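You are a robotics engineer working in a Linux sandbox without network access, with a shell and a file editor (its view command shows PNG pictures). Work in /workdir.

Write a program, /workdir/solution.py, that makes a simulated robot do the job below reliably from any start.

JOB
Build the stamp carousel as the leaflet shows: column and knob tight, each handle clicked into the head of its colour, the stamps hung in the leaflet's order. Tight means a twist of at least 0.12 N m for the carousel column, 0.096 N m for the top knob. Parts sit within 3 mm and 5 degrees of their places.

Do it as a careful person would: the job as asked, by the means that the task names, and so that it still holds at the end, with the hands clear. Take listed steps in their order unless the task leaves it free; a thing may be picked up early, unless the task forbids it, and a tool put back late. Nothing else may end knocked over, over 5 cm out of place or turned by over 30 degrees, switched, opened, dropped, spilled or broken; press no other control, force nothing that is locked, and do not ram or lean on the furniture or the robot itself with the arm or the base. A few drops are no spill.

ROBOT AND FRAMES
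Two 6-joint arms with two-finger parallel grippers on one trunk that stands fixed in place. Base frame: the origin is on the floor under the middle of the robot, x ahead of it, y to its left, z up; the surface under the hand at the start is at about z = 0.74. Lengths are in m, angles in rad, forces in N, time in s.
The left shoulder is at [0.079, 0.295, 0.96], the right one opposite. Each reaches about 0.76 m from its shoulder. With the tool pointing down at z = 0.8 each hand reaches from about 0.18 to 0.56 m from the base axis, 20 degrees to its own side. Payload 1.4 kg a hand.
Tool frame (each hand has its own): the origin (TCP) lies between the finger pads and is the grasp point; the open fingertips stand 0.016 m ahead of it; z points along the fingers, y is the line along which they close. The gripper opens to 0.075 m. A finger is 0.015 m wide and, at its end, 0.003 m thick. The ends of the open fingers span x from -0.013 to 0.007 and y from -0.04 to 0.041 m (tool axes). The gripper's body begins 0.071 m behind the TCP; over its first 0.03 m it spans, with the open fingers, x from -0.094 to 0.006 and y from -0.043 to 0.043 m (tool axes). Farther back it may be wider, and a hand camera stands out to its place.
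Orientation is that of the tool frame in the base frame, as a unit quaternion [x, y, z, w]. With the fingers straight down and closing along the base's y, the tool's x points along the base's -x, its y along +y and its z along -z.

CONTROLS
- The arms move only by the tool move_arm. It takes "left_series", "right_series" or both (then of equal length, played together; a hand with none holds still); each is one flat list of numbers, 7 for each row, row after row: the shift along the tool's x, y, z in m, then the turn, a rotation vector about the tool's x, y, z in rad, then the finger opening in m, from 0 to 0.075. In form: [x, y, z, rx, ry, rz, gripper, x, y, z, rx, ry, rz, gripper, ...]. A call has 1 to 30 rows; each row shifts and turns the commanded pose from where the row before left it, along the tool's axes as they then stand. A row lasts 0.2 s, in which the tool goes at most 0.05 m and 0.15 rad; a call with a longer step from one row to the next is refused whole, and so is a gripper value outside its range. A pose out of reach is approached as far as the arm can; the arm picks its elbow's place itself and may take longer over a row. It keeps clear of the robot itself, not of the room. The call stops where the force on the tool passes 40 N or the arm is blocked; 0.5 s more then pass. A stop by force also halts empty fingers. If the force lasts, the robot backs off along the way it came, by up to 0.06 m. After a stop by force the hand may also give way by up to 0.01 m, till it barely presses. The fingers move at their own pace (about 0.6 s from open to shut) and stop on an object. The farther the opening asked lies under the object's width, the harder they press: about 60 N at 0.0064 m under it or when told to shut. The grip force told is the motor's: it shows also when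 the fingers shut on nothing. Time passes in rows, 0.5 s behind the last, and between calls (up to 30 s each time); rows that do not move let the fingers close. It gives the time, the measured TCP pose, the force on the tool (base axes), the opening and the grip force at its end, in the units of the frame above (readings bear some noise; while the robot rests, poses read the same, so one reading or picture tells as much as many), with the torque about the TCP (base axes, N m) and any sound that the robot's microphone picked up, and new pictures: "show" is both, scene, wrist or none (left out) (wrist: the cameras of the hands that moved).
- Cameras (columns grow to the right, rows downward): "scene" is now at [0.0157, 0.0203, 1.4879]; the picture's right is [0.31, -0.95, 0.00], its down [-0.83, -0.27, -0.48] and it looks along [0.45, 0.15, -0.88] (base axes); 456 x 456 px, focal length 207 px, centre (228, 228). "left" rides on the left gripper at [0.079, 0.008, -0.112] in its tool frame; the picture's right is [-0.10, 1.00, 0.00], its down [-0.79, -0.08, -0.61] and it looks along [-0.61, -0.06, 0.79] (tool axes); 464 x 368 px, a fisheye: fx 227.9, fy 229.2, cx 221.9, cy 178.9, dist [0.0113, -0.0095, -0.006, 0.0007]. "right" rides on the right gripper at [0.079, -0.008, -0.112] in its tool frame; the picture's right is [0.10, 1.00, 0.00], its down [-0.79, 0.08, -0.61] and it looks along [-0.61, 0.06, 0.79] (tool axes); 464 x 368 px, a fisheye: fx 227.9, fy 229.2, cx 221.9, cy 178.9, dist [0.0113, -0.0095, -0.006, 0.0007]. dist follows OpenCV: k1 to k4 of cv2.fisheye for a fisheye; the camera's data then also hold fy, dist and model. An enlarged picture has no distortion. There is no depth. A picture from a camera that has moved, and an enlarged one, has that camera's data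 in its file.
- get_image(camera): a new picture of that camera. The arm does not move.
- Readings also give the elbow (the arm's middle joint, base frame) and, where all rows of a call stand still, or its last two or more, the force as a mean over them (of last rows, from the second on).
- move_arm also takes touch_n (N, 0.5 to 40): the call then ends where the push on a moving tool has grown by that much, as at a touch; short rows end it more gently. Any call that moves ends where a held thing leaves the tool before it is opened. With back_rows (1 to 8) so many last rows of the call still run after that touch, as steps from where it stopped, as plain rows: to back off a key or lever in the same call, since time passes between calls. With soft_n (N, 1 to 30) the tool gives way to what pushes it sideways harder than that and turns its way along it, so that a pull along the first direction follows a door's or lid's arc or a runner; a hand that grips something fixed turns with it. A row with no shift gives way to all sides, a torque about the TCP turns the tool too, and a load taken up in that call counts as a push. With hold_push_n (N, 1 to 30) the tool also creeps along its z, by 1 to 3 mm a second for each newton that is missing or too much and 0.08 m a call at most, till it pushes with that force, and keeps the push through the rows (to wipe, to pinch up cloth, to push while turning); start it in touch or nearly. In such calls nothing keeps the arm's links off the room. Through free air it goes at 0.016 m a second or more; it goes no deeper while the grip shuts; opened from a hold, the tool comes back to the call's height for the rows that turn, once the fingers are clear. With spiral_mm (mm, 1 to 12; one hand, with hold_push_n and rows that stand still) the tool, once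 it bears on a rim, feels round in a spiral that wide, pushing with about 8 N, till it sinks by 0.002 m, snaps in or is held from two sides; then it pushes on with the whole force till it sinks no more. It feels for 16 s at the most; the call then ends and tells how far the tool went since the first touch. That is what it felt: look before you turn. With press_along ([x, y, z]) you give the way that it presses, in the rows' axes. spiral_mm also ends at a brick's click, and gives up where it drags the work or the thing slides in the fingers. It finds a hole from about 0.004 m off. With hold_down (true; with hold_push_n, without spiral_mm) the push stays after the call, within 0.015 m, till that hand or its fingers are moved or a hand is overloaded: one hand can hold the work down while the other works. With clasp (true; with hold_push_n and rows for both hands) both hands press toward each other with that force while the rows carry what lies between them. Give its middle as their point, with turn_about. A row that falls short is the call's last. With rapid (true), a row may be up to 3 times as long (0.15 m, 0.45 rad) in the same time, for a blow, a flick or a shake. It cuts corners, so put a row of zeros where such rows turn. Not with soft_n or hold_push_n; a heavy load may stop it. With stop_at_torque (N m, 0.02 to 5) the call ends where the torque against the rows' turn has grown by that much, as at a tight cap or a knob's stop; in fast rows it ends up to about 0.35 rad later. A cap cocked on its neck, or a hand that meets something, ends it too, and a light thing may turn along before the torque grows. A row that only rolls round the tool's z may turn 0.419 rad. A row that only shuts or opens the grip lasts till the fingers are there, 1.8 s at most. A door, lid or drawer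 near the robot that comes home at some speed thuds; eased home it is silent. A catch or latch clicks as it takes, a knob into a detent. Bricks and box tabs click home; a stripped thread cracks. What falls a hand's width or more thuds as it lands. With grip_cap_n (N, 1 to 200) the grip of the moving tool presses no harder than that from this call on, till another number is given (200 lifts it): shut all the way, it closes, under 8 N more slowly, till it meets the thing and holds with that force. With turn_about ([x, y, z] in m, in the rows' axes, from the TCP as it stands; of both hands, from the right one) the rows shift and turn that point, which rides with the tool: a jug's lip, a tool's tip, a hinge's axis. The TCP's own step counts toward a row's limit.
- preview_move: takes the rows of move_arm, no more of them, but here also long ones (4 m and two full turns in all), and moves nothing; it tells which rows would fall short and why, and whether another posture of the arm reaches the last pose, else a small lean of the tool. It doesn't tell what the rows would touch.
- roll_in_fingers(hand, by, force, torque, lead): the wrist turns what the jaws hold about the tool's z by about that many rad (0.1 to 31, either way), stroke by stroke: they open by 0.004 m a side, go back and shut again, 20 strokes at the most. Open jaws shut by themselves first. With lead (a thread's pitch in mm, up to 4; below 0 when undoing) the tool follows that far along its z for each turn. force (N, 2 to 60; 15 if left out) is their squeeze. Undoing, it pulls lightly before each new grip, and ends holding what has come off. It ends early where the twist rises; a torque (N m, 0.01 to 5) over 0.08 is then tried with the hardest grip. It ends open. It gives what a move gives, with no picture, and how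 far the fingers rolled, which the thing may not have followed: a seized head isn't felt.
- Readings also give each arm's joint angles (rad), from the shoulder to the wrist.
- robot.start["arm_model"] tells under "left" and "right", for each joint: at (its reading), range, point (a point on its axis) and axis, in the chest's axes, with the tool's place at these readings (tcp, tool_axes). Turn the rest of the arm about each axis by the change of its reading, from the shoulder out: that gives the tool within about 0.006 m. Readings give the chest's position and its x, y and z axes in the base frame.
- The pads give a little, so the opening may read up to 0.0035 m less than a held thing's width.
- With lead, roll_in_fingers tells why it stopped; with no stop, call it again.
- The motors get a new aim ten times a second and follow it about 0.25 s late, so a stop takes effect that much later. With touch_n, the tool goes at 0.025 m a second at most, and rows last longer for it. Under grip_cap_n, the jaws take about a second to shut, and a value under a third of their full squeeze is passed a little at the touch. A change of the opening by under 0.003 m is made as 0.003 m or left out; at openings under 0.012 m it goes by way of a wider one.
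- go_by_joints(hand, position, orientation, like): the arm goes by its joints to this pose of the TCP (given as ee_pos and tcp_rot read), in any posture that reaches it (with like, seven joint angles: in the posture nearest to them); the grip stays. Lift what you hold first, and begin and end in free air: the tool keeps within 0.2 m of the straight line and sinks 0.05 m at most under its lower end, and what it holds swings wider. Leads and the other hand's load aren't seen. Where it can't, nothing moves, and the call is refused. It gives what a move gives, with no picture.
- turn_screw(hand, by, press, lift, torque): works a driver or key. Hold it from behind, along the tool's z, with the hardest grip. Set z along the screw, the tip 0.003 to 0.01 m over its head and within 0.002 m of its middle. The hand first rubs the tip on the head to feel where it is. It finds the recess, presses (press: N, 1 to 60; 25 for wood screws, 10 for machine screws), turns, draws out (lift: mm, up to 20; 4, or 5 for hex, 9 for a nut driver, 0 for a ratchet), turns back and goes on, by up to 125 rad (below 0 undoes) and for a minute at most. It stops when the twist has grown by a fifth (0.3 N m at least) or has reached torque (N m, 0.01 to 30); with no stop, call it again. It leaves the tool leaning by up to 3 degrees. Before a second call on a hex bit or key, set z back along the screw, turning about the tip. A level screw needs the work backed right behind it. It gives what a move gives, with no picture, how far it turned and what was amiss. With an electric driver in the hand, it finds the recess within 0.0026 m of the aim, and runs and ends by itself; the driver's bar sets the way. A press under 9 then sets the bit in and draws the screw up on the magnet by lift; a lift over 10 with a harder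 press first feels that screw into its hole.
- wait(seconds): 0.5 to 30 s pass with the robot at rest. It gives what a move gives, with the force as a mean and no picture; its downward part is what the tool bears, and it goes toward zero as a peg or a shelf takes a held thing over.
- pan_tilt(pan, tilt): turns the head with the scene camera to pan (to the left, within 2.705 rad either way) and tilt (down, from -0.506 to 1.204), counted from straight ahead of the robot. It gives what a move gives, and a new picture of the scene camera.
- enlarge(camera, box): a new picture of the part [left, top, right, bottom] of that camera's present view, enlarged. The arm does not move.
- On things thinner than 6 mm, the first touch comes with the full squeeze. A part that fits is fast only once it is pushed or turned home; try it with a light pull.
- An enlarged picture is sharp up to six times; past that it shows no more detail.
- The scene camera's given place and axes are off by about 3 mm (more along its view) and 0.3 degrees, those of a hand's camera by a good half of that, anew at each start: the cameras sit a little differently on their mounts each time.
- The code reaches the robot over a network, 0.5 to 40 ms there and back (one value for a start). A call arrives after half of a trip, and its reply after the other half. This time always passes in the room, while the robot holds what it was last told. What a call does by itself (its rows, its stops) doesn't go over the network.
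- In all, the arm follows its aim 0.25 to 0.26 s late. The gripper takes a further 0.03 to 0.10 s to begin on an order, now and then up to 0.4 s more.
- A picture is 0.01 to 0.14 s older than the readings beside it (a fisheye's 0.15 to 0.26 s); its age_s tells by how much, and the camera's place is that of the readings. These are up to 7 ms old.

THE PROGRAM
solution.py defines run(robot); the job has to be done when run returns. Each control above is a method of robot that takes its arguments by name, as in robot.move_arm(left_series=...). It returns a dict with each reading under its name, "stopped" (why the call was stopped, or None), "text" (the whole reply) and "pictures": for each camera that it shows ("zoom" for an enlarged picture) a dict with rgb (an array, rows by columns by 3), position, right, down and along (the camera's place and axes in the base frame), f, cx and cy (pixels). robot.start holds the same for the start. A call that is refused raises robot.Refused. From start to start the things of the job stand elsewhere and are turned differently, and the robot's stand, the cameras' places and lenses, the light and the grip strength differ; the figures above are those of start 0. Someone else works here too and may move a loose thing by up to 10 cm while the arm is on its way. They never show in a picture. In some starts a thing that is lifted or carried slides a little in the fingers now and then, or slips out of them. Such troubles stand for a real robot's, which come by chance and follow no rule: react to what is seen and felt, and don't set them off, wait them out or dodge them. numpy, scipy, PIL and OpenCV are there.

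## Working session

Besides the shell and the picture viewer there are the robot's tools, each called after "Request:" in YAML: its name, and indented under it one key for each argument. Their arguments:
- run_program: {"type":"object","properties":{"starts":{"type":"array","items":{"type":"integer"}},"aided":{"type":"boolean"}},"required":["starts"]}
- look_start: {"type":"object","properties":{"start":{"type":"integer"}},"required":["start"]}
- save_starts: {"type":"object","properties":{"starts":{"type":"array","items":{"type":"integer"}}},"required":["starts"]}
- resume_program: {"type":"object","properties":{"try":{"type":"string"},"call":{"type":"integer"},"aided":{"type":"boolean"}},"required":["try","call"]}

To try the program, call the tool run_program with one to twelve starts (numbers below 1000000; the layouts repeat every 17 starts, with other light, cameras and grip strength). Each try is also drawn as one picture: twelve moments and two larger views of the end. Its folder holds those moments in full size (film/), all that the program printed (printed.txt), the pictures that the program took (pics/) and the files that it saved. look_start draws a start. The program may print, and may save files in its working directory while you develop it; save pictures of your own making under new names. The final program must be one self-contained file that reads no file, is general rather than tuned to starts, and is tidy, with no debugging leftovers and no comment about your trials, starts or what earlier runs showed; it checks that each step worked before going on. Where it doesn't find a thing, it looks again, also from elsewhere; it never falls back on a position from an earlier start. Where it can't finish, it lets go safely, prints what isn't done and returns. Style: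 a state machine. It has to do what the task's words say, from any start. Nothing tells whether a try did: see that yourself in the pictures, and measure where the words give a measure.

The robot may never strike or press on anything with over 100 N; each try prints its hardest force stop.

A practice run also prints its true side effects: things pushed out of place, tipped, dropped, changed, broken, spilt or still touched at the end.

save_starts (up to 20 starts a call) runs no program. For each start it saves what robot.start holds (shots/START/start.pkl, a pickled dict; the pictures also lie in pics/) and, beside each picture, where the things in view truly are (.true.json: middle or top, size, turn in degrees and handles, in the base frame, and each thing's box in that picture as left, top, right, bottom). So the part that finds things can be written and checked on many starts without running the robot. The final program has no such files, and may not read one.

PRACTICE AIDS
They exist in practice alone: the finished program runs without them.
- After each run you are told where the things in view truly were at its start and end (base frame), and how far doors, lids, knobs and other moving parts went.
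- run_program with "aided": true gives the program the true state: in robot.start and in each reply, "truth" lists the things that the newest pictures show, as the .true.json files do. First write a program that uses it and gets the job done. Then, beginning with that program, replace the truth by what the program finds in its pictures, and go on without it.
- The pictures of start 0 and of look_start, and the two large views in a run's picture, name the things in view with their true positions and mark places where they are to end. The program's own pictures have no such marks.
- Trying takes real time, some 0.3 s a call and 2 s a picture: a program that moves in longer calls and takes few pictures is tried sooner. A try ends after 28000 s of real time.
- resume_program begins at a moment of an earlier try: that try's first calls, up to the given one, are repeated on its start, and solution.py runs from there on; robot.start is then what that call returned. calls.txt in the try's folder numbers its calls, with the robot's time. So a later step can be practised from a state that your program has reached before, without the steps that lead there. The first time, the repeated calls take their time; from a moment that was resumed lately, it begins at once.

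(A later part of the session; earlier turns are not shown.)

View /workdir/runs/071_start140/film.png

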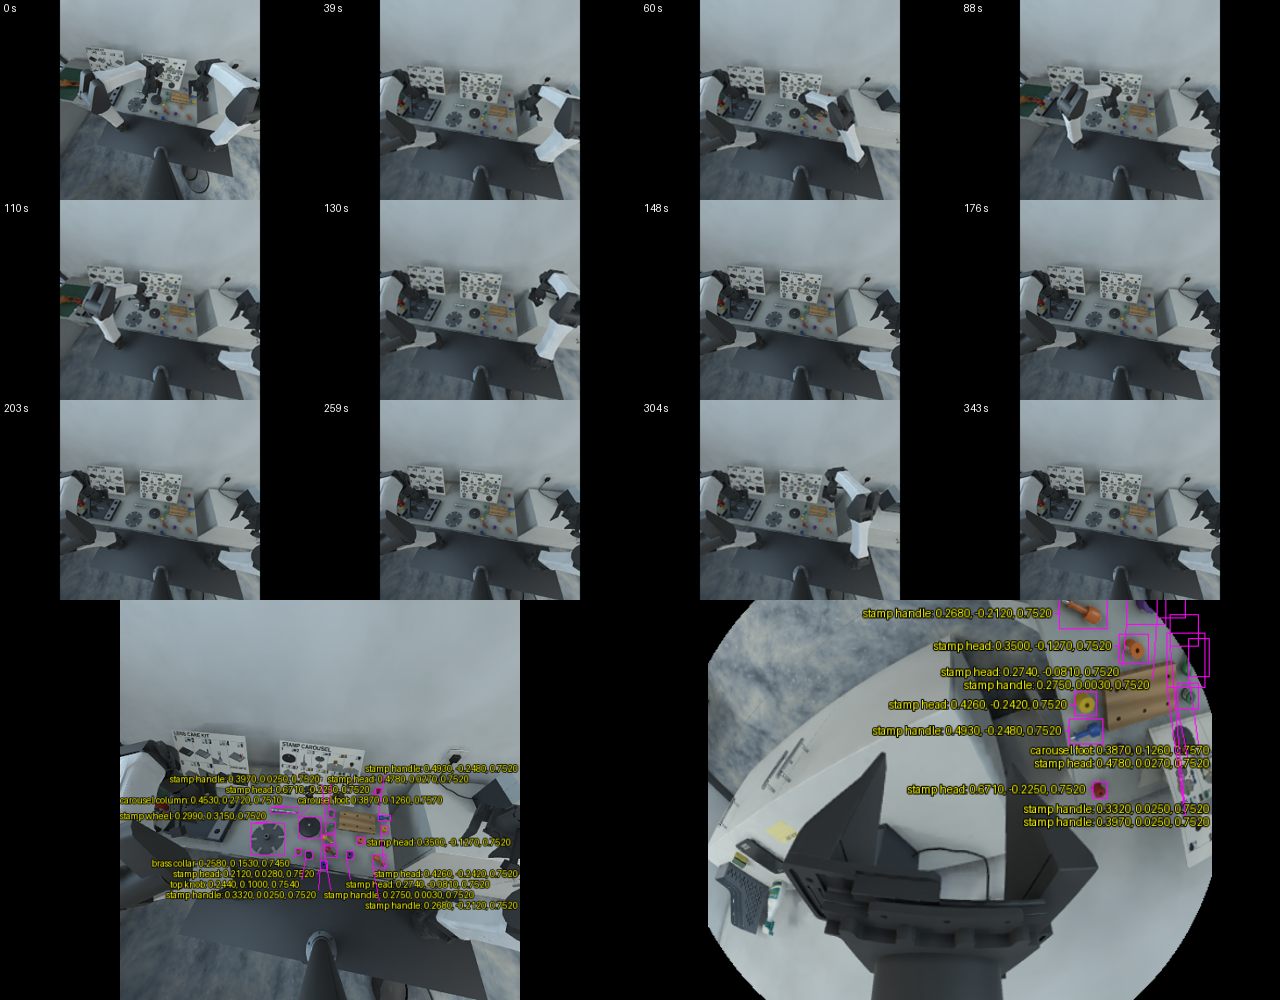

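```bash
cd /workdir && cat dev/wrapper.txt; ls dev; cat dev/src/25_finding.py
```

```text
import sys
sys.path.insert(0,'/workdir/dev')
from dbg import *
def run(robot):
    drive(robot, stop=lambda J: sum(J.setbacks.values())>=9)
__pycache__
build.py
calb.py
cds.py
cex.py
cex2.py
cex3.py
cex4.py
chk.py
colb.py
colb2.py
dbg.py
dbg_old.py
ds.py
dv.py
e1.py
e2.py
ed.py
ent.py
exp.py
fake.py
fr.py
gst.py
hand.py
kin.py
kin0.py
lay.py
lib.py
park.py
pl.py
prs.py
rect.py
rts.py
sett.py
shapefit.py
shapes.py
slips.py
src
src_old1
summ.py
t.py
t10.py
t11.py
t12.py
t13.py
t14.py
t15.py
t16.py
t17.py
t18.py
t19.py
t2.py
t20.py
t21.py
t22.py
t23.py
t24.py
t25.py
t26.py
t27.py
t28.py
t29.py
t3.py
t4.py
t5.py
t6.py
t7.py
t8.py
t9.py
t_exc.py
t_far.py
t_fing.py
t_fing2.py
t_fing3.py
t_fing4.py
t_skew.py
t_skew2.py
takes.py
tq.py
vis.py
wrapper.txt
xfar.py
# ---------------------------------------------------------------- finding the parts

ORDER = ('red', 'orange', 'yellow', 'green', 'blue', 'purple')
SMALL = 0.045

# The ranges of hue, saturation and brightness, all against the grey of the table.
PAINT = {'red': (-14, 9, 0.35, 1, 0, 9), 'orange': (10, 26, 0.48, 1, 0, 9), 'yellow': (36, 62, 0.45, 1, 0, 9),
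         'green': (105, 165, 0.28, 1, 0, 9), 'blue': (205, 230, 0.42, 1, 0, 9), 'purple': (240, 290, 0.26, 1, 0, 9),
         'brass': (33, 56, 0.4, 1, 0, 9), 'wood': (23, 38, 0.22, 0.53, 0, 9), 'black': (-60, 300, 0, 0.35, 0, 0.55),
         'grey': (-60, 300, 0, 0.35, 0, 0.82), 'steel': (-60, 300, 0, 0.3, 0.5, 9), 'paper': (-60, 300, 0, 1, 0, 9)}


class Part:
    """A thing on the table: its pose (None while unknown), and whether it belongs to the carousel yet."""

    def __init__(self, name, shape, colour, T=None):
        self.name, self.shape, self.colour = name, shape, colour
        self.T, self.built, self.misses = T, shape is FOOT, []

    @property
    def item(self):
        return self.shape, self.T

    @property
    def place(self):
        return carry(self.T, self.shape.bulb)

    def trust(self, T):
        """Less than 1 for a pose at which the hand's camera has looked for the part in vain."""
        return 0.7 ** sum(apart(self.shape, T, missed) < 0.005 for missed in self.misses)


def apart(shape, A, B):
    """How far a part is in one pose from where it is in another."""
    return norm(carry(A, shape.ends) - carry(B, shape.ends)).max()


def clearance(shape, T, items):
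    """How far a part is from the nearest of some items; less than 0 where it lies inside one."""
    return min(other.distance(carry(inv(To) @ T, shape.skin)).min() for other, To in items)


def painted(hsv, colour):
    h0, h1, s0, s1, v0, v1 = PAINT[colour]
    hue, saturation, value = (hsv[..., 0] + 60) % 360 - 60, hsv[..., 1], hsv[..., 2]
    return (h0 <= hue) & (hue <= h1) & (s0 <= saturation) & (saturation <= s1) & (v0 <= value) & (value <= v1)


class Plan(View):
    """Pictures from one place joined into one that looks straight down."""

    PIXEL, NEAR, FAR = 0.001, np.array([0.1, -0.52]), np.array([0.98, 0.64])

    def __init__(self, views):
        eye = views[0].T[:3, 3]
        height, width = ((self.FAR - self.NEAR) / self.PIXEL).round().astype(int)
        cy, cx = (self.FAR - eye[:2]) / self.PIXEL
        picture = dict(right=(0, -1, 0), down=(-1, 0, 0), along=(0, 0, -1), position=eye, cx=cx, cy=cy,
                       f=(eye[2] - TABLE - 0.012) / self.PIXEL, rgb=np.zeros((8, 8, 3)))
        super().__init__(picture)
        P = self.at_height(np.stack(np.meshgrid(np.arange(0, width, 4), np.arange(0, height, 4)), -1) + 1.5, TABLE)
        total = np.zeros((height, width, 4), np.float32)
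        for view in views:
            uv = cv2.resize(view.project(P).clip(-999, 999).astype(np.float32), (width, height))
            inside = np.pad(~view.blind[1:-1, 1:-1], 1).astype(np.uint8)
            share = (cv2.distanceTransform(inside, cv2.DIST_L1, 3) * (view.f[0] / views[0].f[0]) ** 3)[..., None]
            total += cv2.remap(np.dstack([view.rgb * share, share]).astype(np.float32), uv, None, cv2.INTER_LINEAR)
        super().__init__({**picture, 'rgb': total[..., :3] / (total[..., 3:] + 1e-6)})
        self.blind = grown(total[..., 3] < 0.5, 3)
        self.taken = self.blind.copy()

    @cached_property
    def hsv(self):
        """Hue, saturation and brightness against the bare table nearby."""
        (u0, v0), (u1, v1) = self.project([(0.58, 0.35, TABLE), (0.3, -0.25, TABLE)]).astype(int)
        grey = np.median(self.rgb[v0:v1, u0:u1][~self.blind[v0:v1, u0:u1]][::7], 0)
        hsv = cv2.cvtColor(cv2.GaussianBlur((self.rgb / grey).astype(np.float32), (0, 0), 1), cv2.COLOR_RGB2HSV)
        saturation, value, level = hsv[::8, ::8, 1], hsv[::8, ::8, 2], 1.0
        for _ in range(4):
            bare = np.exp(-(np.log(value / level + 1e-6) / 0.2) ** 2 - (saturation / 0.12) ** 2) * ~self.blind[::8, ::8]
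            level = (cv2.GaussianBlur(bare * value, (0, 0), 7) + 1e-3) / (cv2.GaussianBlur(bare, (0, 0), 7) + 1e-3)
        hsv[..., 2] /= cv2.resize(level, tuple(self.size))
        return hsv

    def claim(self, shape, T):
        window, mask = self.cover(shape.blocks(), T)
        self.taken[window] |= grown(mask, 1) & (shape is not BLOCK)
        self.slopes[(..., *window)] *= 1 - 0.8 * grown(mask, 2)

    def claim_only(self, items):
        self.taken = self.blind.copy()
        vars(self).pop('slopes', None)
        for item in items:
            self.claim(*item)

    def put(self, shape, T, uv):
        """T shifted level till the shape's bulb shows at a pixel."""
        bulb = carry(T, shape.bulb)
        return shifted(T, self.at_height(uv, bulb[2]) - bulb)

    def filling(self, mask, shape, T):
        """How much of the shape's cover the mask fills, and how much of the mask spills round it."""
        window, cover = self.cover(shape.blocks(), T)
        area = max(cover.sum(), 1)
        return (mask[window] & cover).sum() / area, (mask[window] & grown(cover, 4) & (cover == 0)).sum() / area

    def by_colour(self, shape, poses, mask):
        """Likely poses of a small part, from the blobs of its colour."""
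        _, labels, stats, _ = cv2.connectedComponentsWithStats(grown(~grown(~mask, 5), 5).astype(np.uint8))
        blobs = (labels > 0) & (stats[:, cv2.CC_STAT_AREA] < 5000)[labels]
        depth = cv2.GaussianBlur(cv2.distanceTransform(blobs.astype(np.uint8), cv2.DIST_L2, 5), (0, 0), 2)
        spots = [uv for uv, size in peaks(depth, 20, 20) if size > 0.45 * shape.radius / self.PIXEL]
        tried = [self.put(shape, T, uv) for uv in spots for T in poses]
        found = [search([self], shape, T, 0.008, step=0.002) for T in tried if self.filling(mask, shape, T)[0] > 0.45]
        return [((match + np.subtract(*self.filling(mask, shape, T)) / 2) * usual(shape, T), T) for match, T in found]

    def by_edges(self, shape, poses, mask, others):
        """Likely poses of a large part, from edges that match its own on all its sides."""
        inner = np.pad(mask[60:-60, 80:-80], [(60, 60), (80, 80)])
        found, share = [], cv2.blur(inner.astype(np.float32), (31, 31))[::2, ::2] ** 2
        if shape is COLUMN:
            spots = self.project([T[:3, 3] for other, T in others if other is not LEAFLET]).astype(np.int32)
            away = cv2.distanceTransform(cv2.fillConvexPoly(np.ones_like(mask, np.uint8), cv2.convexHull(spots), 0), cv2.DIST_L2, 3)
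            share /= 1 + (away[::2, ::2] * self.PIXEL / 0.12) ** 4
        for T in poses:
            _, uv, normal = contour(self, shape, T, spacing=5, whole=True)
            at = self.project(carry(T, shape.bulb)).round().astype(int)
            long, wide = np.linalg.svd(uv - uv.mean(0), full_matrices=False)[2]
            side = np.where(np.abs(normal @ long) > 0.6, 0, np.sign((uv - uv.mean(0)) @ wide))
            match = np.prod([self.matches(uv[side == k], normal[side == k], -at, self.size - 1 - at).clip(0.01)
                             for k in (-1, 0, 1)], 0) ** (1 / 3) * share
            found += [(merit, self.put(shape, T, 2 * spot)) for spot, merit in peaks(match, 12, 3)]
        return found

    def paint_of(self, part):
        mask = painted(self.hsv, part.colour) & ~self.taken
        if part.shape.size < SMALL and part.colour != 'black':
            mask = ~grown(~grown(mask, 6), 6) & ~self.taken
        return mask

    def judge(self, shape, T, others, mask):
        """How well (0 to 1) the picture bears out a pose near T, and that pose."""
        small = shape.size < SMALL
        match, T = search([self], shape, T, 0.004 if small else 0.013, np.linspace(-0.06, 0.06, 7) * (1 + small), others)
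        if shape is not COLUMN:
            sigma = [0.01, 0.01, 1e-5, 1e-4, 1e-4, 0.2]
            T = fit([self], [(shape, T)], carry(T, shape.bulb), sigma, others, (3, 2, 2))[0] @ T
            match = (self.agreement(shape, T, others) + 2 * match) / 4
        fill, spill = self.filling(mask, shape, T)
        return 2 * match * min(1, (fill - small * spill) / 0.8), T

    def stacked(self, shape, T, others):
        """T, raised along the line of sight where it would lie inside one of the large parts."""
        large = [item for item in others if item[0] in (BLOCK, WHEEL, FOOT) and item[1][2, 3] < TABLE + 0.01]
        for up in np.arange(0, 0.03, 0.002) if large and shape in (HEAD, HANDLE, STAMP, KNOB, COLLAR) else ():
            sight = self.T[:3, 3] - carry(T, shape.bulb)
            raised = shifted(T, sight * up / sight[2])
            if clearance(shape, raised, large) > (-0.001 if up else -0.005):
                return raised
        return T

    def propped(self, shape, T, others):
        """Likely poses near the lying pose T in which the part has one end on the table and leans on another thing."""
        near = [item for item in others if clearance(shape, T, [item]) < 0.04 and slant(T) > 1]
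        at, yaw = self.project(carry(T, shape.bulb)), np.arctan2(-T[1, 2], -T[0, 2])
        tried = [self.put(shape, shape.resting(tilt, yaw + by), at)
                 for tilt in np.radians(range(14, 127, 4)) for by in np.linspace(-0.4, 0.4, 9) if near]
        return [search([self], shape, T, 0.008, others=near, step=0.002) for T in tried
                if shape.leans(T) and abs(clearance(shape, T, near)) < 0.0035]

    def on_wheel(self, part, wheel, others):
        """Poses of a small part at rest on the wheel, after their merits."""
        shape, mask = part.shape, self.paint_of(part)
        spots = carry(wheel, 0.045 * bearing(np.arange(6) * np.pi / 3) + Wheel.THICK * UP) - TABLE * UP
        found = [search([self], shape, shifted(T, spot - flat(carry(T, shape.bulb))), 0.027, others=others, step=0.0015)
                 for T in rests(shape) for spot in spots]
        found = [self.judge(shape, T, others, mask) for _, T in best_first(found)[:6] if clearance(shape, T, others) > -0.003]
        return [(merit * usual(shape, T) * part.trust(T), T) for merit, T in found]

    def find(self, part, others, likely=(), fallen=False):
        """Of the poses at rest, the likely ones and those that a fall may end in, the best borne out, after its merit."""
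        shape, mask = part.shape, self.paint_of(part)
        if shape.size < SMALL:
            found = self.by_colour(shape, rests(shape), mask)
        else:
            found = self.by_edges(shape, rests(shape), mask, others)
        poses = [self.stacked(shape, T, others) for _, T in best_first(found)[:80 if shape is COLUMN else 6]]
        found = best_first([self.judge(shape, T, others, mask) for T in poses])
        if fallen and shape in (HANDLE, STAMP, COLUMN):
            leaning = best_first([entry for _, T in found[:6] for entry in self.propped(shape, T, others)])
            found += [self.judge(shape, T, others, mask) for _, T in leaning[:4]]
        found = [(merit * usual(shape, T), T) for merit, T in found]
        found += [self.judge(shape, T, others, mask) for T in likely if self.filling(mask, shape, T)[0] > 0.45]
        return best_first([(0.0, None)] + [(merit * part.trust(T), T) for merit, T in found])[0]

    def shows_bulb(self, part, T):
        """Whether the part's colour shows where its bulb would be."""
        u, v = self.project(carry(T, part.shape.bulb)).round().astype(int)
        return painted(self.hsv[v - 9:v + 10, u - 9:u + 10], part.colour).sum() > 120

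    def hidden(self, part, others):
        """The share of the part's edges that is out of sight."""
        return 1 - len(contour(self, *part.item, others)[0]) / max(len(contour(self, *part.item)[0]), 1)


def usual(shape, T):
    """Less than 1 for a way of resting that the part seldom has."""
    odd = shape in (HEAD, KNOB, COLLAR) and slant(T) > 0.3 or shape is COLUMN and slant(T) < 0.3
    return 0.8 if odd or isinstance(shape, Round) and (shape.lowest(T) > TABLE + 0.001 or shape.leans(T)) else 1.0


def rests(shape):
    """The ways that a part may be at rest, each somewhere in the middle of the table."""
    middle = np.array([0.45, 0.1, 0])
    if shape is LEAFLET:
        lean = pose(rot([0, LEAFLET_LEAN - np.pi / 2, 0]), TABLE * UP) @ pose(p=[shape.half[0], 0, 0])
        return [pose(rot(UP * yaw), (x, 0.2, 0)) @ lean for yaw in np.linspace(-0.15, 0.15, 7) for x in (0.58, 0.65)]
    if shape is BLOCK or shape is WHEEL:
        yaws = np.linspace(-0.4, 0.4, 17) if shape is BLOCK else np.arange(12) * np.pi / 36
        return [pose(rot(UP * yaw), middle + TABLE * UP) for yaw in yaws]
    count = {COLUMN: 72, KNOB: 12, COLLAR: 8}.get(shape, 30)
    poses = [shape.resting(tilt, yaw) for tilt in shape.tilts
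             for yaw in np.arange(count if np.sin(tilt) > 0.1 else 1) * 2 * np.pi / count]
    if shape is COLUMN:
        poses += [shifted(poses[0], (x, y, 0)) for x in (-0.14, 0, 0.14) for y in (-0.22, 0, 0.22) if x or y]
    return [shifted(T, middle) for T in poses]
```

```bash
cd /workdir && cat dev/src/35_planning.py
```

```text
# ---------------------------------------------------------------- planning

LEANS, HEADINGS = np.radians([*range(-140, 141, 5), 52.5, 57.5]), np.radians(np.arange(0, 360, 10))
RISE, HANG = 0.02 * UP, 0.0584
SIGHT_LINE = np.outer(np.linspace(0.3, 0.9, 7), [0.079, 0, -0.112, 0])
PLATFORM, NEXT_BENCH = (Slab((200, 1000, 200), []), pose(p=(0.078, 0, 0.675))), Slab((900, 400, 80), [])

# Where a part may be gripped, best first: the height on its axis, how far that point lies ahead of the TCP,
# and the gap beside it for each open finger.
GRIPS = {HEAD: [(13, 8, 5), (19, 12, 4)], COLLAR: [(7, 11.5, 5)], KNOB: [(21, 7, 5), (22, 11, 4)],
         WHEEL: [(14, 9, 5), (18, 11, 5)], FOOT: [(29, 11, 5)], COLUMN: [(80, 8.5, 5), (60, 8.5, 4), (40, 9.5, 3.5)],
         HANDLE: [(51.5, 8, 5), (52, 11, 3.5), (52, 13, 3), (27, 10, 4)], STAMP: [(66, 9, 5), (66, 11, 3.5), (41, 10, 4)]}

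# A stretched arm holds its height badly, so that its fingers should be level. For that, a handle may be pinched askew by its bulb.
SKEWS = np.radians([35, -35])


@cache
def hand_balls(opening):
    """Balls (x, y, z, radius) that stand for the hand, in the tool frame; those farther back are padded more."""
    balls = [(x, y, -0.083, 0.012) for x in np.linspace(-0.082, -0.006, 4) for y in (-0.033, 0, 0.033)]
    balls += [(-0.044, 0, -0.125, 0.04), (-0.044, 0, -0.175, 0.04), (0.04, 0, -0.125, 0.014), (-0.08, 0, -0.108, 0.02)]
    balls += [(0.088 + x, y, -0.124 + z, 0.008) for y in (-0.015, 0, 0.015)
              for x, z in ((0.0015, 0.01), (0.01, -0.0015), (-0.0015, -0.01), (-0.01, 0.0015))]
    for z in np.array([15, 12, 8.5, 4.5, 0, -6, -13, -21, -30, -40, -50, -60]) / 1000:
        x0, x1, y0, y1 = (np.interp(-z, -FINGER[:, 0], column) for column in FINGER.T[1:])
        r = (y1 - y0) / 2
        balls += [(x, s * (opening / 2 + y0 + r), z, r) for s in (1, -1) for x in np.linspace(x0 - r, x1 + r, 5)]
    balls = np.array(balls)
    balls[:, 3] += 0.035 * np.maximum(-balls[:, 2] - 0.01, 0)
    return balls


def skin_balls(shape, T=np.eye(4)):
    P = carry(T, shape.skin)
    return np.c_[P, np.zeros(len(P))]


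def backed(T, by):
    return T @ pose(p=-by * UP)


def seated(T, base, height):
    """The pose, on the axis of the frame base and at a height on it, that is turned about that axis as T is."""
    x = T[:3, 0] @ base[:3, :3]
    return base @ pose(rot(UP * np.arctan2(x[1], x[0])), height * UP)


def hanging(wheel, slot, out=HANG, up=0.0):
    """The pose of a stamp at a slot of the wheel, so far from its middle and so far over its rest."""
    return wheel.T @ pose(rot(UP * slot * np.pi / 3)) @ pose(p=(out, 0, Wheel.THICK - 0.0537 + up))


def way_off(wheel, slot):
    return (hanging(wheel, slot, 0.1, 0.011) - hanging(wheel, slot))[:3, 3]


class Grasp:
    """A way to hold a part, whatever its spin: which grip of its shape, the lean and skew against its axis, the push it must give."""

    def __init__(self, arm, shape, grip, lean, push=0.0, skew=0.0):
        self.arm, self.shape, self.grip, self.lean, self.push, self.skew = arm, shape, grip, lean, push, skew
        self.height, self.depth, gap = np.array(GRIPS[shape][grip]) / 1000
        self.width = 2 * shape.radius_at(self.height)
        if skew:
            self.height, self.width = self.height - 0.0015, self.width + 0.003
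        self.opening = max(self.width + 2 * gap, 0.0125)
        self.back = max(0.045, (shape.length - self.height - self.depth + 0.026) * (abs(lean) < 0.3))

    def tool(self, heading):
        """The tool's pose in the part's frame."""
        axes = rot(self.skew * bearing(heading)) @ tool_axes(heading, self.lean)
        return pose(axes, self.height * UP) @ pose(p=(0.001, 0, -self.depth))

    def ease(self, T):
        """How good the grasp can be with the part resting at T on a bare table."""
        tool, balls = T @ self.tool(HEADINGS), hand_balls(self.opening)
        gap = (tool[:, 2, :3] @ balls[:, :3].T + tool[:, 2, 3:] - balls[:, 3]).min(1) - TABLE
        return np.max(-2 * np.exp(-gap / 0.002) - 2 * (1 + tool[:, 2, 2]) - 3 * tool[:, 2, 1] ** 2)


class Room:
    """What is known of the table, and which moves are free on it. Tool poses at which a step went wrong are shunned."""

    def __init__(self):
        parts = [Part('leaflet', LEAFLET, 'paper'), Part('block', BLOCK, 'wood'), Part('foot', FOOT, 'black'),
                 Part('wheel', WHEEL, 'grey'), *(Part(colour + ' head', HEAD, colour) for colour in ORDER),
                 *(Part(colour + ' handle', HANDLE, colour) for colour in ORDER), Part('collar', COLLAR, 'brass'),
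                 Part('knob', KNOB, 'black'), Part('column', COLUMN, 'steel')]
        self.parts = {part.name: part for part in parts}
        self.fences, self.ground, self.shunned = [PLATFORM], None, []

    def __getitem__(self, name):
        return self.parts[name]

    def halves(self, colour):
        return self[colour + ' head'], self[colour + ' handle']

    def join(self, colour):
        """Make one part of a head and the handle that is clicked into it."""
        stamp = Part(colour + ' stamp', STAMP, colour, self.parts.pop(colour + ' head').T)
        del self.parts[colour + ' handle']
        self.parts[stamp.name] = stamp
        return stamp

    def group(self, part):
        """The parts that move as one with this one."""
        return [other for other in self.parts.values() if other is part or other.built and part.built]

    def loose(self):
        return [part for part in self.parts.values() if part.shape in GRIPS and not part.built]

    def hung(self):
        return [part for part in self.parts.values() if part.shape is STAMP and part.built]

    def missing(self):
        return [part for part in self.parts.values() if part.T is None]

    def items(self, skip=()):
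        return [part.item for part in self.parts.values() if part.T is not None and part not in skip]

    def stake_out(self):
        """Take the ground that the parts lie on as safe table, and fence off the work beside it."""
        places = np.array([part.place[:2] for part in self.parts.values() if part.T is not None and part.shape is not LEAFLET])
        self.ground = np.array([places.min(0), places.max(0) + [0, 0.06]])
        self.fences = [PLATFORM, (NEXT_BENCH, pose(p=(0.5, self.ground[1, 1] + 0.245, TABLE)))]

    @contextmanager
    def fenced(self, item):
        """Plan as if one more thing stood on the table."""
        self.fences.append(item)
        yield
        self.fences.pop()

    def inland(self, P):
        """How far points lie inside the safe ground."""
        return np.minimum(P[..., :2] - self.ground[0], self.ground[1] - P[..., :2]).min(-1)

    def grid(self):
        return np.stack(np.meshgrid(*(np.arange(low, high, 0.01) for low, high in self.ground.T), [0]), -1).reshape(-1, 3)

    @staticmethod
    def space(P, items, heights=(0.01, 0.025, 0.12)):
        """How far the items are from an upright line through each point."""
        return np.min([shape.distance(carry(inv(T), P + (TABLE + z) * UP)) for shape, T in items for z in heights], 0)

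    def spots(self, part, allowed, count=50):
        """Points of the table with the most room round them, and how much room each has."""
        P = self.grid()
        room = np.minimum(np.minimum(self.inland(P) + 0.01, 0.1), self.space(P, self.items([part]) + self.fences)) * allowed(P)
        found, merit = [], np.where(room > 0.03, room - 0.05 * P[:, 0], -np.inf)
        while len(found) < count and merit.max() > -np.inf:
            k = merit.argmax()
            found.append((P[k], room[k]))
            merit[norm(P - P[k]) < 0.032] = -np.inf
        return found

    def places(self, part, tilt, worth, allowed):
        """Free poses for a part on the table, best first; worth() rates the part where it is supposed to be."""
        here, start, found = part.T, part.place, []
        for spot, free in self.spots(part, allowed):
            cost = 0.5 * np.exp((0.035 - free) / 0.015) + 0.3 * norm(flat(spot - start))
            cost += 1.5 * np.exp(-self.inland(spot) / 0.05) * (part.shape is COLUMN)
            for yaw in np.arange(12 if tilt else 1) * np.pi / 6:
                T = part.shape.resting(tilt, yaw)
                part.T = T = shifted(T, flat(spot - carry(T, part.shape.middle)))
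                if self.gap(T[None], skin_balls(part.shape), [part], None)[0] > 0.012 and self.inland(part.place) > 0.015:
                    found.append((worth() - cost, T))
        part.T = here
        return best_first(found)

    def gap(self, T, balls, skip=(), floor=TABLE):
        """For each frame, the least gap between its balls and the things, up to 0.03."""
        P = np.swapaxes(T[:, :3, :3] @ balls[:, :3].T + T[:, :3, 3:], 1, 2)
        return self.gap_at(P, np.broadcast_to(balls[:, 3], P.shape[:2]), skip, floor)

    def gap_at(self, P, radius, skip=(), floor=TABLE):
        gap = np.minimum(P[..., 2] - (floor or 0) - radius, 0.03)
        low, high = (P - radius[..., None]).min((0, 1)) - 0.03, (P + radius[..., None]).max((0, 1)) + 0.03
        for shape, T in self.items(skip) + self.fences:
            middle = carry(T, shape.middle)
            if np.all((middle > low - shape.size) & (middle < high + shape.size)):
                near = np.square(P - middle).sum(-1) < np.square(shape.size + radius + 0.03)
                gap[near] = np.minimum(gap[near], shape.distance(carry(inv(T), P[near])) - radius[near])
        return gap.min(-1)

    def link_gap(self, arm, a, skip=()):
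        """The least gap between the forearm or the wrist's motor and the things, or between the hand's camera and the shoulder."""
        T, points, axes = chain(arm.side, a)
        t, out = np.linspace(0, 1, 6)[:, None], np.array([(0.025, 0.01), (0.055, 0.01)])
        P = np.hstack([points[:, 2, None] * t + points[:, 3, None] * (1 - t), points[:, 4, None] + out @ axes[:, 4:]])
        gap = self.gap_at(carry(arm.cal.base, P), np.tile([0.055] * 6 + [0.043] * 2, (len(a), 1)), skip)
        return np.minimum(gap, norm((T @ [0.088, 0, -0.124, 1])[:, :3] - SHOULDER[arm.side] + 0.03 * UP) - 0.115)

    def rate(self, grasp, part, T, way=RISE, floor=-7.0):
        """How good the grasp is at each heading with the part at T and a way out: 0 is ideal, and -inf where it can't be."""
        arm, tool, skip = grasp.arm, T @ grasp.tool(HEADINGS), [] if T is part.T else [part]
        merit = np.full(len(HEADINGS), -np.inf)
        ok = (tool[:, 2, 2] < -0.45) & (np.abs(tool[:, 2, 1]) < 0.7)
        if not ok.any():
            return merit
        ways = np.stack([tool, backed(tool, 0.02), backed(tool, grasp.back), shifted(tool, way)])
        a = arm.joints_for(ways)
        ok &= ~np.isnan(a).any((0, 2))
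        if not ok.any():
            return merit
        spare = arm.room_to_move(a[:, ok]).min(0) / [0.1, 0.1, 0.3, 0.12, 0.12, 0.15]
        merit[ok] = -np.exp(-spare).sum(1) - 0.5 * (1 + tool[ok, 2, 2]) - 0.15 * grasp.grip ** 2 - 0.7 * abs(grasp.skew)
        merit[ok] -= 0.04 * (a[0, ok, 4] ** 2 + a[0, ok, 5] ** 2) + np.interp(a[0, ok, 2], [0.6, 1.1], [8, 3]) * tool[ok, 2, 1] ** 2
        if grasp.push:
            tip, points, axes = chain(arm.side, a[0, ok])
            give = np.abs(np.cross(axes, tip[:, None, :3, 3] - points)[..., 2] * grasp.push / STIFFNESS).max(1)
            merit[ok] -= np.interp(give, [0.15, 0.21], [0, 5])
        for bad in self.shunned:
            merit -= np.exp(-(norm(tool[:, :3, 3] - bad[:3, 3]) / 0.12) ** 2 - 4 * np.square(tool - bad)[:, :3, :3].sum((1, 2)))
        ok &= merit > floor
        if ok.any():
            balls = hand_balls(grasp.opening)
            parts = [self.gap(way[ok], balls[which], skip) for way, which in
                     ((ways[0], balls[:, 2] > -0.025), (ways[0], balls[:, 2] < -0.025), (ways[1], ...), (ways[2], ...))]
            gaps = np.array(parts + [self.link_gap(arm, a[0, ok], skip)])
            merit[ok] -= (2 * np.exp(-gaps / np.array([0.0015, 0.003, 0.002, 0.003, 0.005])[:, None])).max(0)
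            merit[ok] -= np.interp(self.gap(ways[3, ok], SIGHT_LINE, [part], None), [0, 0.008], [2, 0])
        return np.where(ok & (merit > floor), merit, -np.inf)

    def grasps(self, arms, part, T, leans=LEANS, way=RISE, push=0.0):
        """The grasps that work with the part at T, with their merits, best first."""
        found = [Grasp(arm, part.shape, grip, lean, push) for arm in arms for grip in range(len(GRIPS[part.shape])) for lean in leans]
        return best_first([(self.rate(grasp, part, T, way).max(), grasp) for grasp in found])

    def picks(self, arms, part):
        """The rated grasps with which a part can be taken up, only to be set down elsewhere."""
        askew = [Grasp(arm, HANDLE, grip, lean, skew=skew) for arm in arms for grip in (0, 1) for lean in LEANS for skew in SKEWS
                 if part.shape is HANDLE and slant(part.T) > 1]
        return best_first(self.grasps(arms, part, part.T) + [(self.rate(grasp, part, part.T).max(), grasp) for grasp in askew])

    def match(self, grasps, part, T, least=-np.inf):
        """The best of these rated grasps that also works with the part at T, and its merit there and here."""
        best = least, None
        for merit, grasp in grasps:
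            if merit - 0.4 > best[0]:
                best = max(best, (merit + self.rate(grasp, part, T).max(), grasp), key=lambda entry: entry[0])
        return best

    def route(self, arm, goal, opening, load=(), skip=()):
        """Corners of a way to the joint angles goal on which the hand and its load stay clear of everything.

        A load is carried low and away from the table's edges."""
        def raised(a):
            T = arm.pose_at(a)
            inward = unit(flat(SHOULDER[arm.side] - T[:3, 3]))
            tried = arm.joints_for(np.array([shifted(T, up * UP + pull * inward) for up in (0.025, 0.05, 0.09, 0.14, 0.2)
                                             for pull in (0, 0.4 * up, 0.8 * up + 0.02)]), 0.02).reshape(5, 3, 6)
            return [a] + [next(b for b in row if not np.isnan(b).any()) for row in tried if not np.isnan(row).all()]

        def halfway(a, b):
            A, M, B = arm.pose_at(np.array([a, (a + b) / 2, b]))
            aside = unit(np.cross(B[:3, 3] - A[:3, 3], UP))
            drops = (0.0, M[2, 3] - min(A[2, 3], B[2, 3]))[:1 + len(load)]
            tried = [*arm.joints_for(np.array([shifted(M, by * aside - drop * UP) for drop in drops
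                                               for by in (-0.16, -0.08, 0, 0.08, 0.16) if by or drop]), 0.02),
                     *((a + b) / 2 + np.outer([0, 0.12, 0.3, 0.6], [0, -1, 0.6, 0.4, 0, 0]))]
            return [m for m in tried if not np.isnan(m).any()]

        def improve(best, routes):
            t = np.linspace(0, 1, 9)[1:, None]
            paths = np.array([np.concatenate([r[:1]] + [a + t * (b - a) for a, b in zip(r, r[1:])]) for r in routes])
            tools = arm.pose_at(paths)
            steps = norm(np.diff(tools[..., :3, 3], axis=1)) + 0.1 * norm(np.diff(paths, axis=1)) + 1e-9
            runs = np.cumsum(np.pad(steps, [(0, 0), (1, 0)]), 1)
            costs = runs[:, -1] + 99 * (arm.room_to_move(paths[:, 1:-1]).min((1, 2)) < -0.01)
            if len(load):
                height = np.maximum(tools[:, 1:, 2, 3] - tools[:, [0, -1], 2, 3].min(), 0)
                costs += (steps * (10 * height + 3 * np.exp(-self.inland(tools[:, 1:, :3, 3]) / 0.06))).sum(1)
            for k in np.argsort(costs):
                if costs[k] > best[0]:
                    break
                along = np.linspace(0, runs[k, -1], int(runs[k, -1] / 0.012) + 2)
                path = np.stack([np.interp(along, runs[k], q) for q in paths[k].T], 1)
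                tool = arm.pose_at(path)
                gap = np.minimum(self.gap(tool, balls, skip, TABLE + 0.01), self.link_gap(arm, path, skip))
                need = np.minimum(0.027, np.minimum(gap[0] + 0.3 * along, gap[-1] + 0.3 * along[::-1]) - 0.001)
                lacks = np.maximum(need - gap, 0) / (np.maximum(need, 0) + 0.003)
                lack = lacks.max()
                cost = costs[k] + 2 * lack + 6 * lack ** 2 + 30 * np.square(lacks).sum() * along[1]
                best = min(best, (cost, lack, routes[k]), key=lambda entry: entry[0])
            return best

        start, random = arm.a, np.random.default_rng(0)
        balls = np.vstack([hand_balls(round(opening, 3)), *load])
        best = improve((np.inf,), [np.array([start, a, m, b, goal]) for a in raised(start) for b in raised(goal) for m in halfway(a, b)])
        for tries, spread in enumerate((0.1, 0.3, 0.04) * 15):
            if best[1] > (0.15 if tries < 15 else 0.35) or tries < 9 * len(load):
                bends = random.normal(0, spread, (30, 5, 6)) * (random.random((30, 5, 1)) < 0.5) * [0.7, 0.7, 1, 1, 1, 2]
                best = improve(best, best[2] + bends * np.array([0, 1, 1, 1, 0])[:, None])
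        if best[1] > 0.6:
            raise Setback('no free way for the %s arm' % arm.side)
        return best[2][1:]
```

```bash
cd /workdir && cat dev/src/40_eyes.py
```

```text
# ---------------------------------------------------------------- keeping track of the table

# How far a part may be from where it is thought to be, along and about each axis, at rest and when it leans on something.
LEVEL, LEANING = [0.004, 0.004, 1e-4, 1e-3, 1e-3, 0.08], [0.004, 0.004, 0.002, 0.08, 0.08, 0.08]
SQUARE = np.array([(1, 1, 0), (1, -1, 0), (-1, 1, 0), (-1, -1, 0)])

# The least merit at which a part counts as found in a plan view.
SURE = {COLUMN: 0.28, KNOB: 0.55}


class Eyes:
    """Brings the room up to date from pictures. One arm is at work at a time, and holds one part at the most."""

    def __init__(self, robot):
        self.robot, self.room = robot, Room()
        self.arms = [Arm(robot, side) for side in ('left', 'right')]
        self.arm = self.held = self.grasp = self.hold = None

    def others(self, skip=()):
        if self.held:
            self.held.T = self.arm.T @ self.hold
        return self.room.items(skip)

    def enlarged(self, view, P):
        """An enlarged picture that shows these points."""
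        by_hand, uv = view.dist is not None, view.project(P) + 0.5
        half = np.clip(np.ptp(uv, axis=0).max(), view.size[0] / 5.5, view.size.min()) / 2
        middle = np.clip((uv.min(0) + uv.max(0)) / 2, half, view.size - half)
        box = [float(v) for v in (*(middle - half), *(middle + half))]
        zoom = View(self.robot.enlarge(camera=self.arm.side if by_hand else 'scene', box=box)['pictures']['zoom'])
        zoom.T = view.T @ inv(view.told) @ zoom.told
        if by_hand:
            zoom.mask_hand(self.arm.T, self.arm.opening)
        return zoom

    def plan_view(self, view):
        tiles = [(x, y, 0.75) + 0.15 * SQUARE for x in (0.33, 0.62) for y in (-0.28, -0.02, 0.24, 0.5)]
        if self.room['leaflet'].T is None:
            tiles.append((0.7, 0.15, 0.85) + 0.3 * SQUARE)
        return Plan([view] + [self.enlarged(view, tile) for tile in tiles if view.shows(view.project(tile.mean(0)))])

    def follow_wheel(self, plan):
        """Refine the pose of the wheel, which has play on the column and tips toward the stamps that it bears."""
        wheel, stamps = self.room['wheel'], self.room.hung()
        if stamps:
            M, support, _ = fit([plan], [part.item for part in (wheel, *stamps)], carry(wheel.T, WHEEL.middle),
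                                np.repeat([1e-4, 0.05], 3), self.room.items([wheel, *stamps]), (6, 4, 2, 2))
            for part in (wheel, *stamps) if support > 0.5 and slant(M @ wheel.T) < 0.08 else ():
                part.T = M @ part.T

    def follow_carousel(self, plan):
        """Refine the pose of what is built, and strike off stamps that no longer hang on it."""
        room, foot, stamps = self.room, self.room['foot'], self.room.hung()
        self.follow_wheel(plan)
        if self.sight(foot, [plan]) < 0.5 and self.sight(foot, [plan], 0.11) < 0.5:
            return
        turns = [turned(np.eye(4), UP * k * np.pi / 3, foot.place) for k in range(6)]
        M = max(turns, key=lambda M: sum(plan.shows_bulb(stamp, M @ stamp.T) for stamp in stamps))
        for part in room.group(foot):
            part.T = M @ part.T
        self.follow_wheel(plan)
        for stamp in stamps:
            if plan.shows_bulb(stamp, stamp.T):
                stamp.T = fit([plan], [stamp.item], stamp.place, LEVEL, room.items([stamp]), (6, 4, 2, 2))[0] @ stamp.T
            else:
                stamp.T, stamp.built = None, False

    def confirm(self, plan):
        """The parts that the plan view doesn't show where they were thought to be."""
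        room, unseen = self.room, []
        begun = len(room.group(room['foot'])) > 1
        if begun:
            self.follow_carousel(plan)
        for part in room.parts.values():
            if part.T is None:
                unseen.append(part)
            elif not (part.shape is LEAFLET or part.built and begun):
                others = room.items([part])
                merit, T = plan.judge(*part.item, others, plan.paint_of(part))
                if merit * part.trust(T) < SURE.get(part.shape, 0.5) or plan.stacked(part.shape, T, others)[2, 3] > T[2, 3]:
                    unseen.append(part)
                elif apart(part.shape, T, part.T) > 0.0015 or part.shape is WHEEL:
                    part.T = T
        return unseen

    def paired(self, plan, part):
        """Whether a head or a handle is found with the handle standing in the head, where each hides much of the other."""
        if part.shape not in (HEAD, HANDLE):
            return False
        head, handle = self.room.halves(part.colour)
        merit, T = plan.find(Part('', STAMP, part.colour), self.room.items([head, handle]))
        if merit < 0.57 or slant(T) > 0.1:
            return False
        head.T, handle.T = T, T @ pose(p=(PEG_HOME + 0.001) * UP)
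        return True

    def seek(self, plan, parts):
        """Find these parts in a plan view; one that isn't found keeps its pose only if that is out of sight."""
        room, parts = self.room, [part for part in parts if not self.paired(plan, part)]
        plan.claim_only(room.items(parts) + room.fences)
        while parts:
            others, part = room.items(parts), parts.pop(0)
            holes = [room['block'].T @ pose(p=(x, y, 0.006)) for x, y, _, _ in BLOCK.marks
                     if part.shape is HANDLE and room['block'].T is not None]
            merit, T = plan.find(part, others, holes, fallen=bool(part.misses))
            if merit > SURE.get(part.shape, 0.45):
                part.T = T
                plan.claim(*part.item)
            elif part.T is not None and (plan.hidden(part, others) < 0.15 or part.trust(part.T) < 1):
                part.T = None

    def seek_fallen(self, plan):
        """Find missing small parts that lie on the wheel or lean on something, even on the leaflet with its pictures of them."""
        room, wheel = self.room, self.room['wheel']
        for part in room.missing() if room.ground is not None else ():
            if part.shape.size < SMALL:
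                plan.claim_only([other.item for other in room.loose() if other.T is not None] + room.fences)
                found = plan.on_wheel(part, wheel.T, room.items()) if wheel.built else []
                found += [plan.find(part, room.items(), fallen=True)] if part.shape in (HANDLE, STAMP) else []
                part.T = best_first([(0.3, None), *found])[0][1]

    def look(self, reach=0):
        """Take a picture with the hand, and correct the arm by the things that it shows."""
        arm, unfit = self.arm, [self.room['leaflet'], self.room['column'], self.held]
        view = View(arm.picture(), arm.camera)
        view.mask_hand(arm.T, arm.opening)
        anchors, others = self.others(unfit), [part.item for part in unfit if part and part.T is not None]
        support, info, T = locate(view, anchors, others, reach)
        if support < 0.65 and not reach:
            wide = locate(view, anchors, others, 12)
            support, info, T = wide if wide[0] > support + 0.15 else (support, info, T)
        if support > 0.5:
            arm.cal.learn(arm.q, arm.aim - arm.q, T, info)
            arm.cal.base = T @ inv(arm.camera) @ arm.cal.base
        view.T = arm.camera
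        return view

    def sight(self, part, views, reach=0.015):
        """Refine the pose of a part that is at rest, and tell how well the pictures bear it out."""
        group = self.room.group(part)
        plain = [member for member in group if member.shape is not COLUMN and member is not self.held] or group
        others, lead = self.others(plain), max(plain, key=lambda member: member.shape.radius)
        if lead.shape is COLUMN:
            starts = [(0.006, np.linspace(-0.06, 0.06, 13), others, 0.0005)]
        else:
            starts = [None, (reach, np.linspace(-0.5, 0.5, 15), others, max(0.0012, reach / 40))]
        best, sigma = (0.3, np.eye(4)), LEVEL if part.built or not lead.shape.leans(lead.T) else LEANING
        for start in starts:
            M = search(views, *lead.item, *start)[1] @ inv(lead.T) if start else np.eye(4)
            fine, support, _ = fit(views, [(member.shape, M @ member.T) for member in plain], carry(M, lead.place), sigma,
                                   others, (2, 2) if lead.shape is COLUMN else (6, 4, 2, 2))
            if support > best[0] + 0.1:
                best = support, fine @ M
            if support > 0.72:
                break
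        for member in group:
            member.T = best[1] @ member.T
        return best[0]

    def check_hold(self, views):
        """Refine the pose of the held part in the hand. Its depth is kept unless it has clearly slid."""
        part, tool = self.held, self.arm.T
        others, about, sway = self.others([part]), carry(part.T, self.grasp.height * UP), 0.1 if self.grasp.skew else 0.003

        def refit(T, depth, tilt):
            M, support, _ = fit(views, [(part.shape, T)], about, [0.003, 0.002, depth, sway, tilt, sway], others,
                                (10, 8, 5, 3, 2, 2), tool[:3, :3])
            return support, M @ T

        support, T = refit(part.T, 0.002, 0.05)
        if support < 0.7:
            slides = np.array([x * tool[:3, 0] + z * tool[:3, 2] for x in np.linspace(-0.012, 0.012, 25) for z in np.linspace(-0.012, 0.018, 21)])
            tilts = [turned(part.T, tilt * tool[:3, 1], about) for tilt in np.linspace(-0.5, 0.5, 21)]
            matches = np.array([sum(view.match(part.shape, tilted, slides, others) for view in views) for tilted in tilts])
            k, j = np.unravel_index(matches.argmax(), matches.shape)
            wide = refit(shifted(tilts[k], slides[j]), 0.002, 0.05)
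            doubt = 25 * norm(carry(wide[1] @ inv(part.T), about) - about) * (support > 0.4)
            support, T = wide if wide[0] > support + 0.13 + doubt else (support, T)
        M = T @ inv(part.T)
        if abs((carry(M, about) - about) @ tool[:3, 2]) < 0.0018 and norm(rotvec(M[:3, :3])) * part.shape.length < 0.0012:
            kept = refit(part.T, 0.00005, 0.003)
            support, T = kept if kept[0] > support - 0.1 else (support, T)
        if support < 0.35:
            raise Setback('the %s is not in the fingers as it was' % part.name)
        part.T, self.hold = T, inv(tool) @ T
        return support
```

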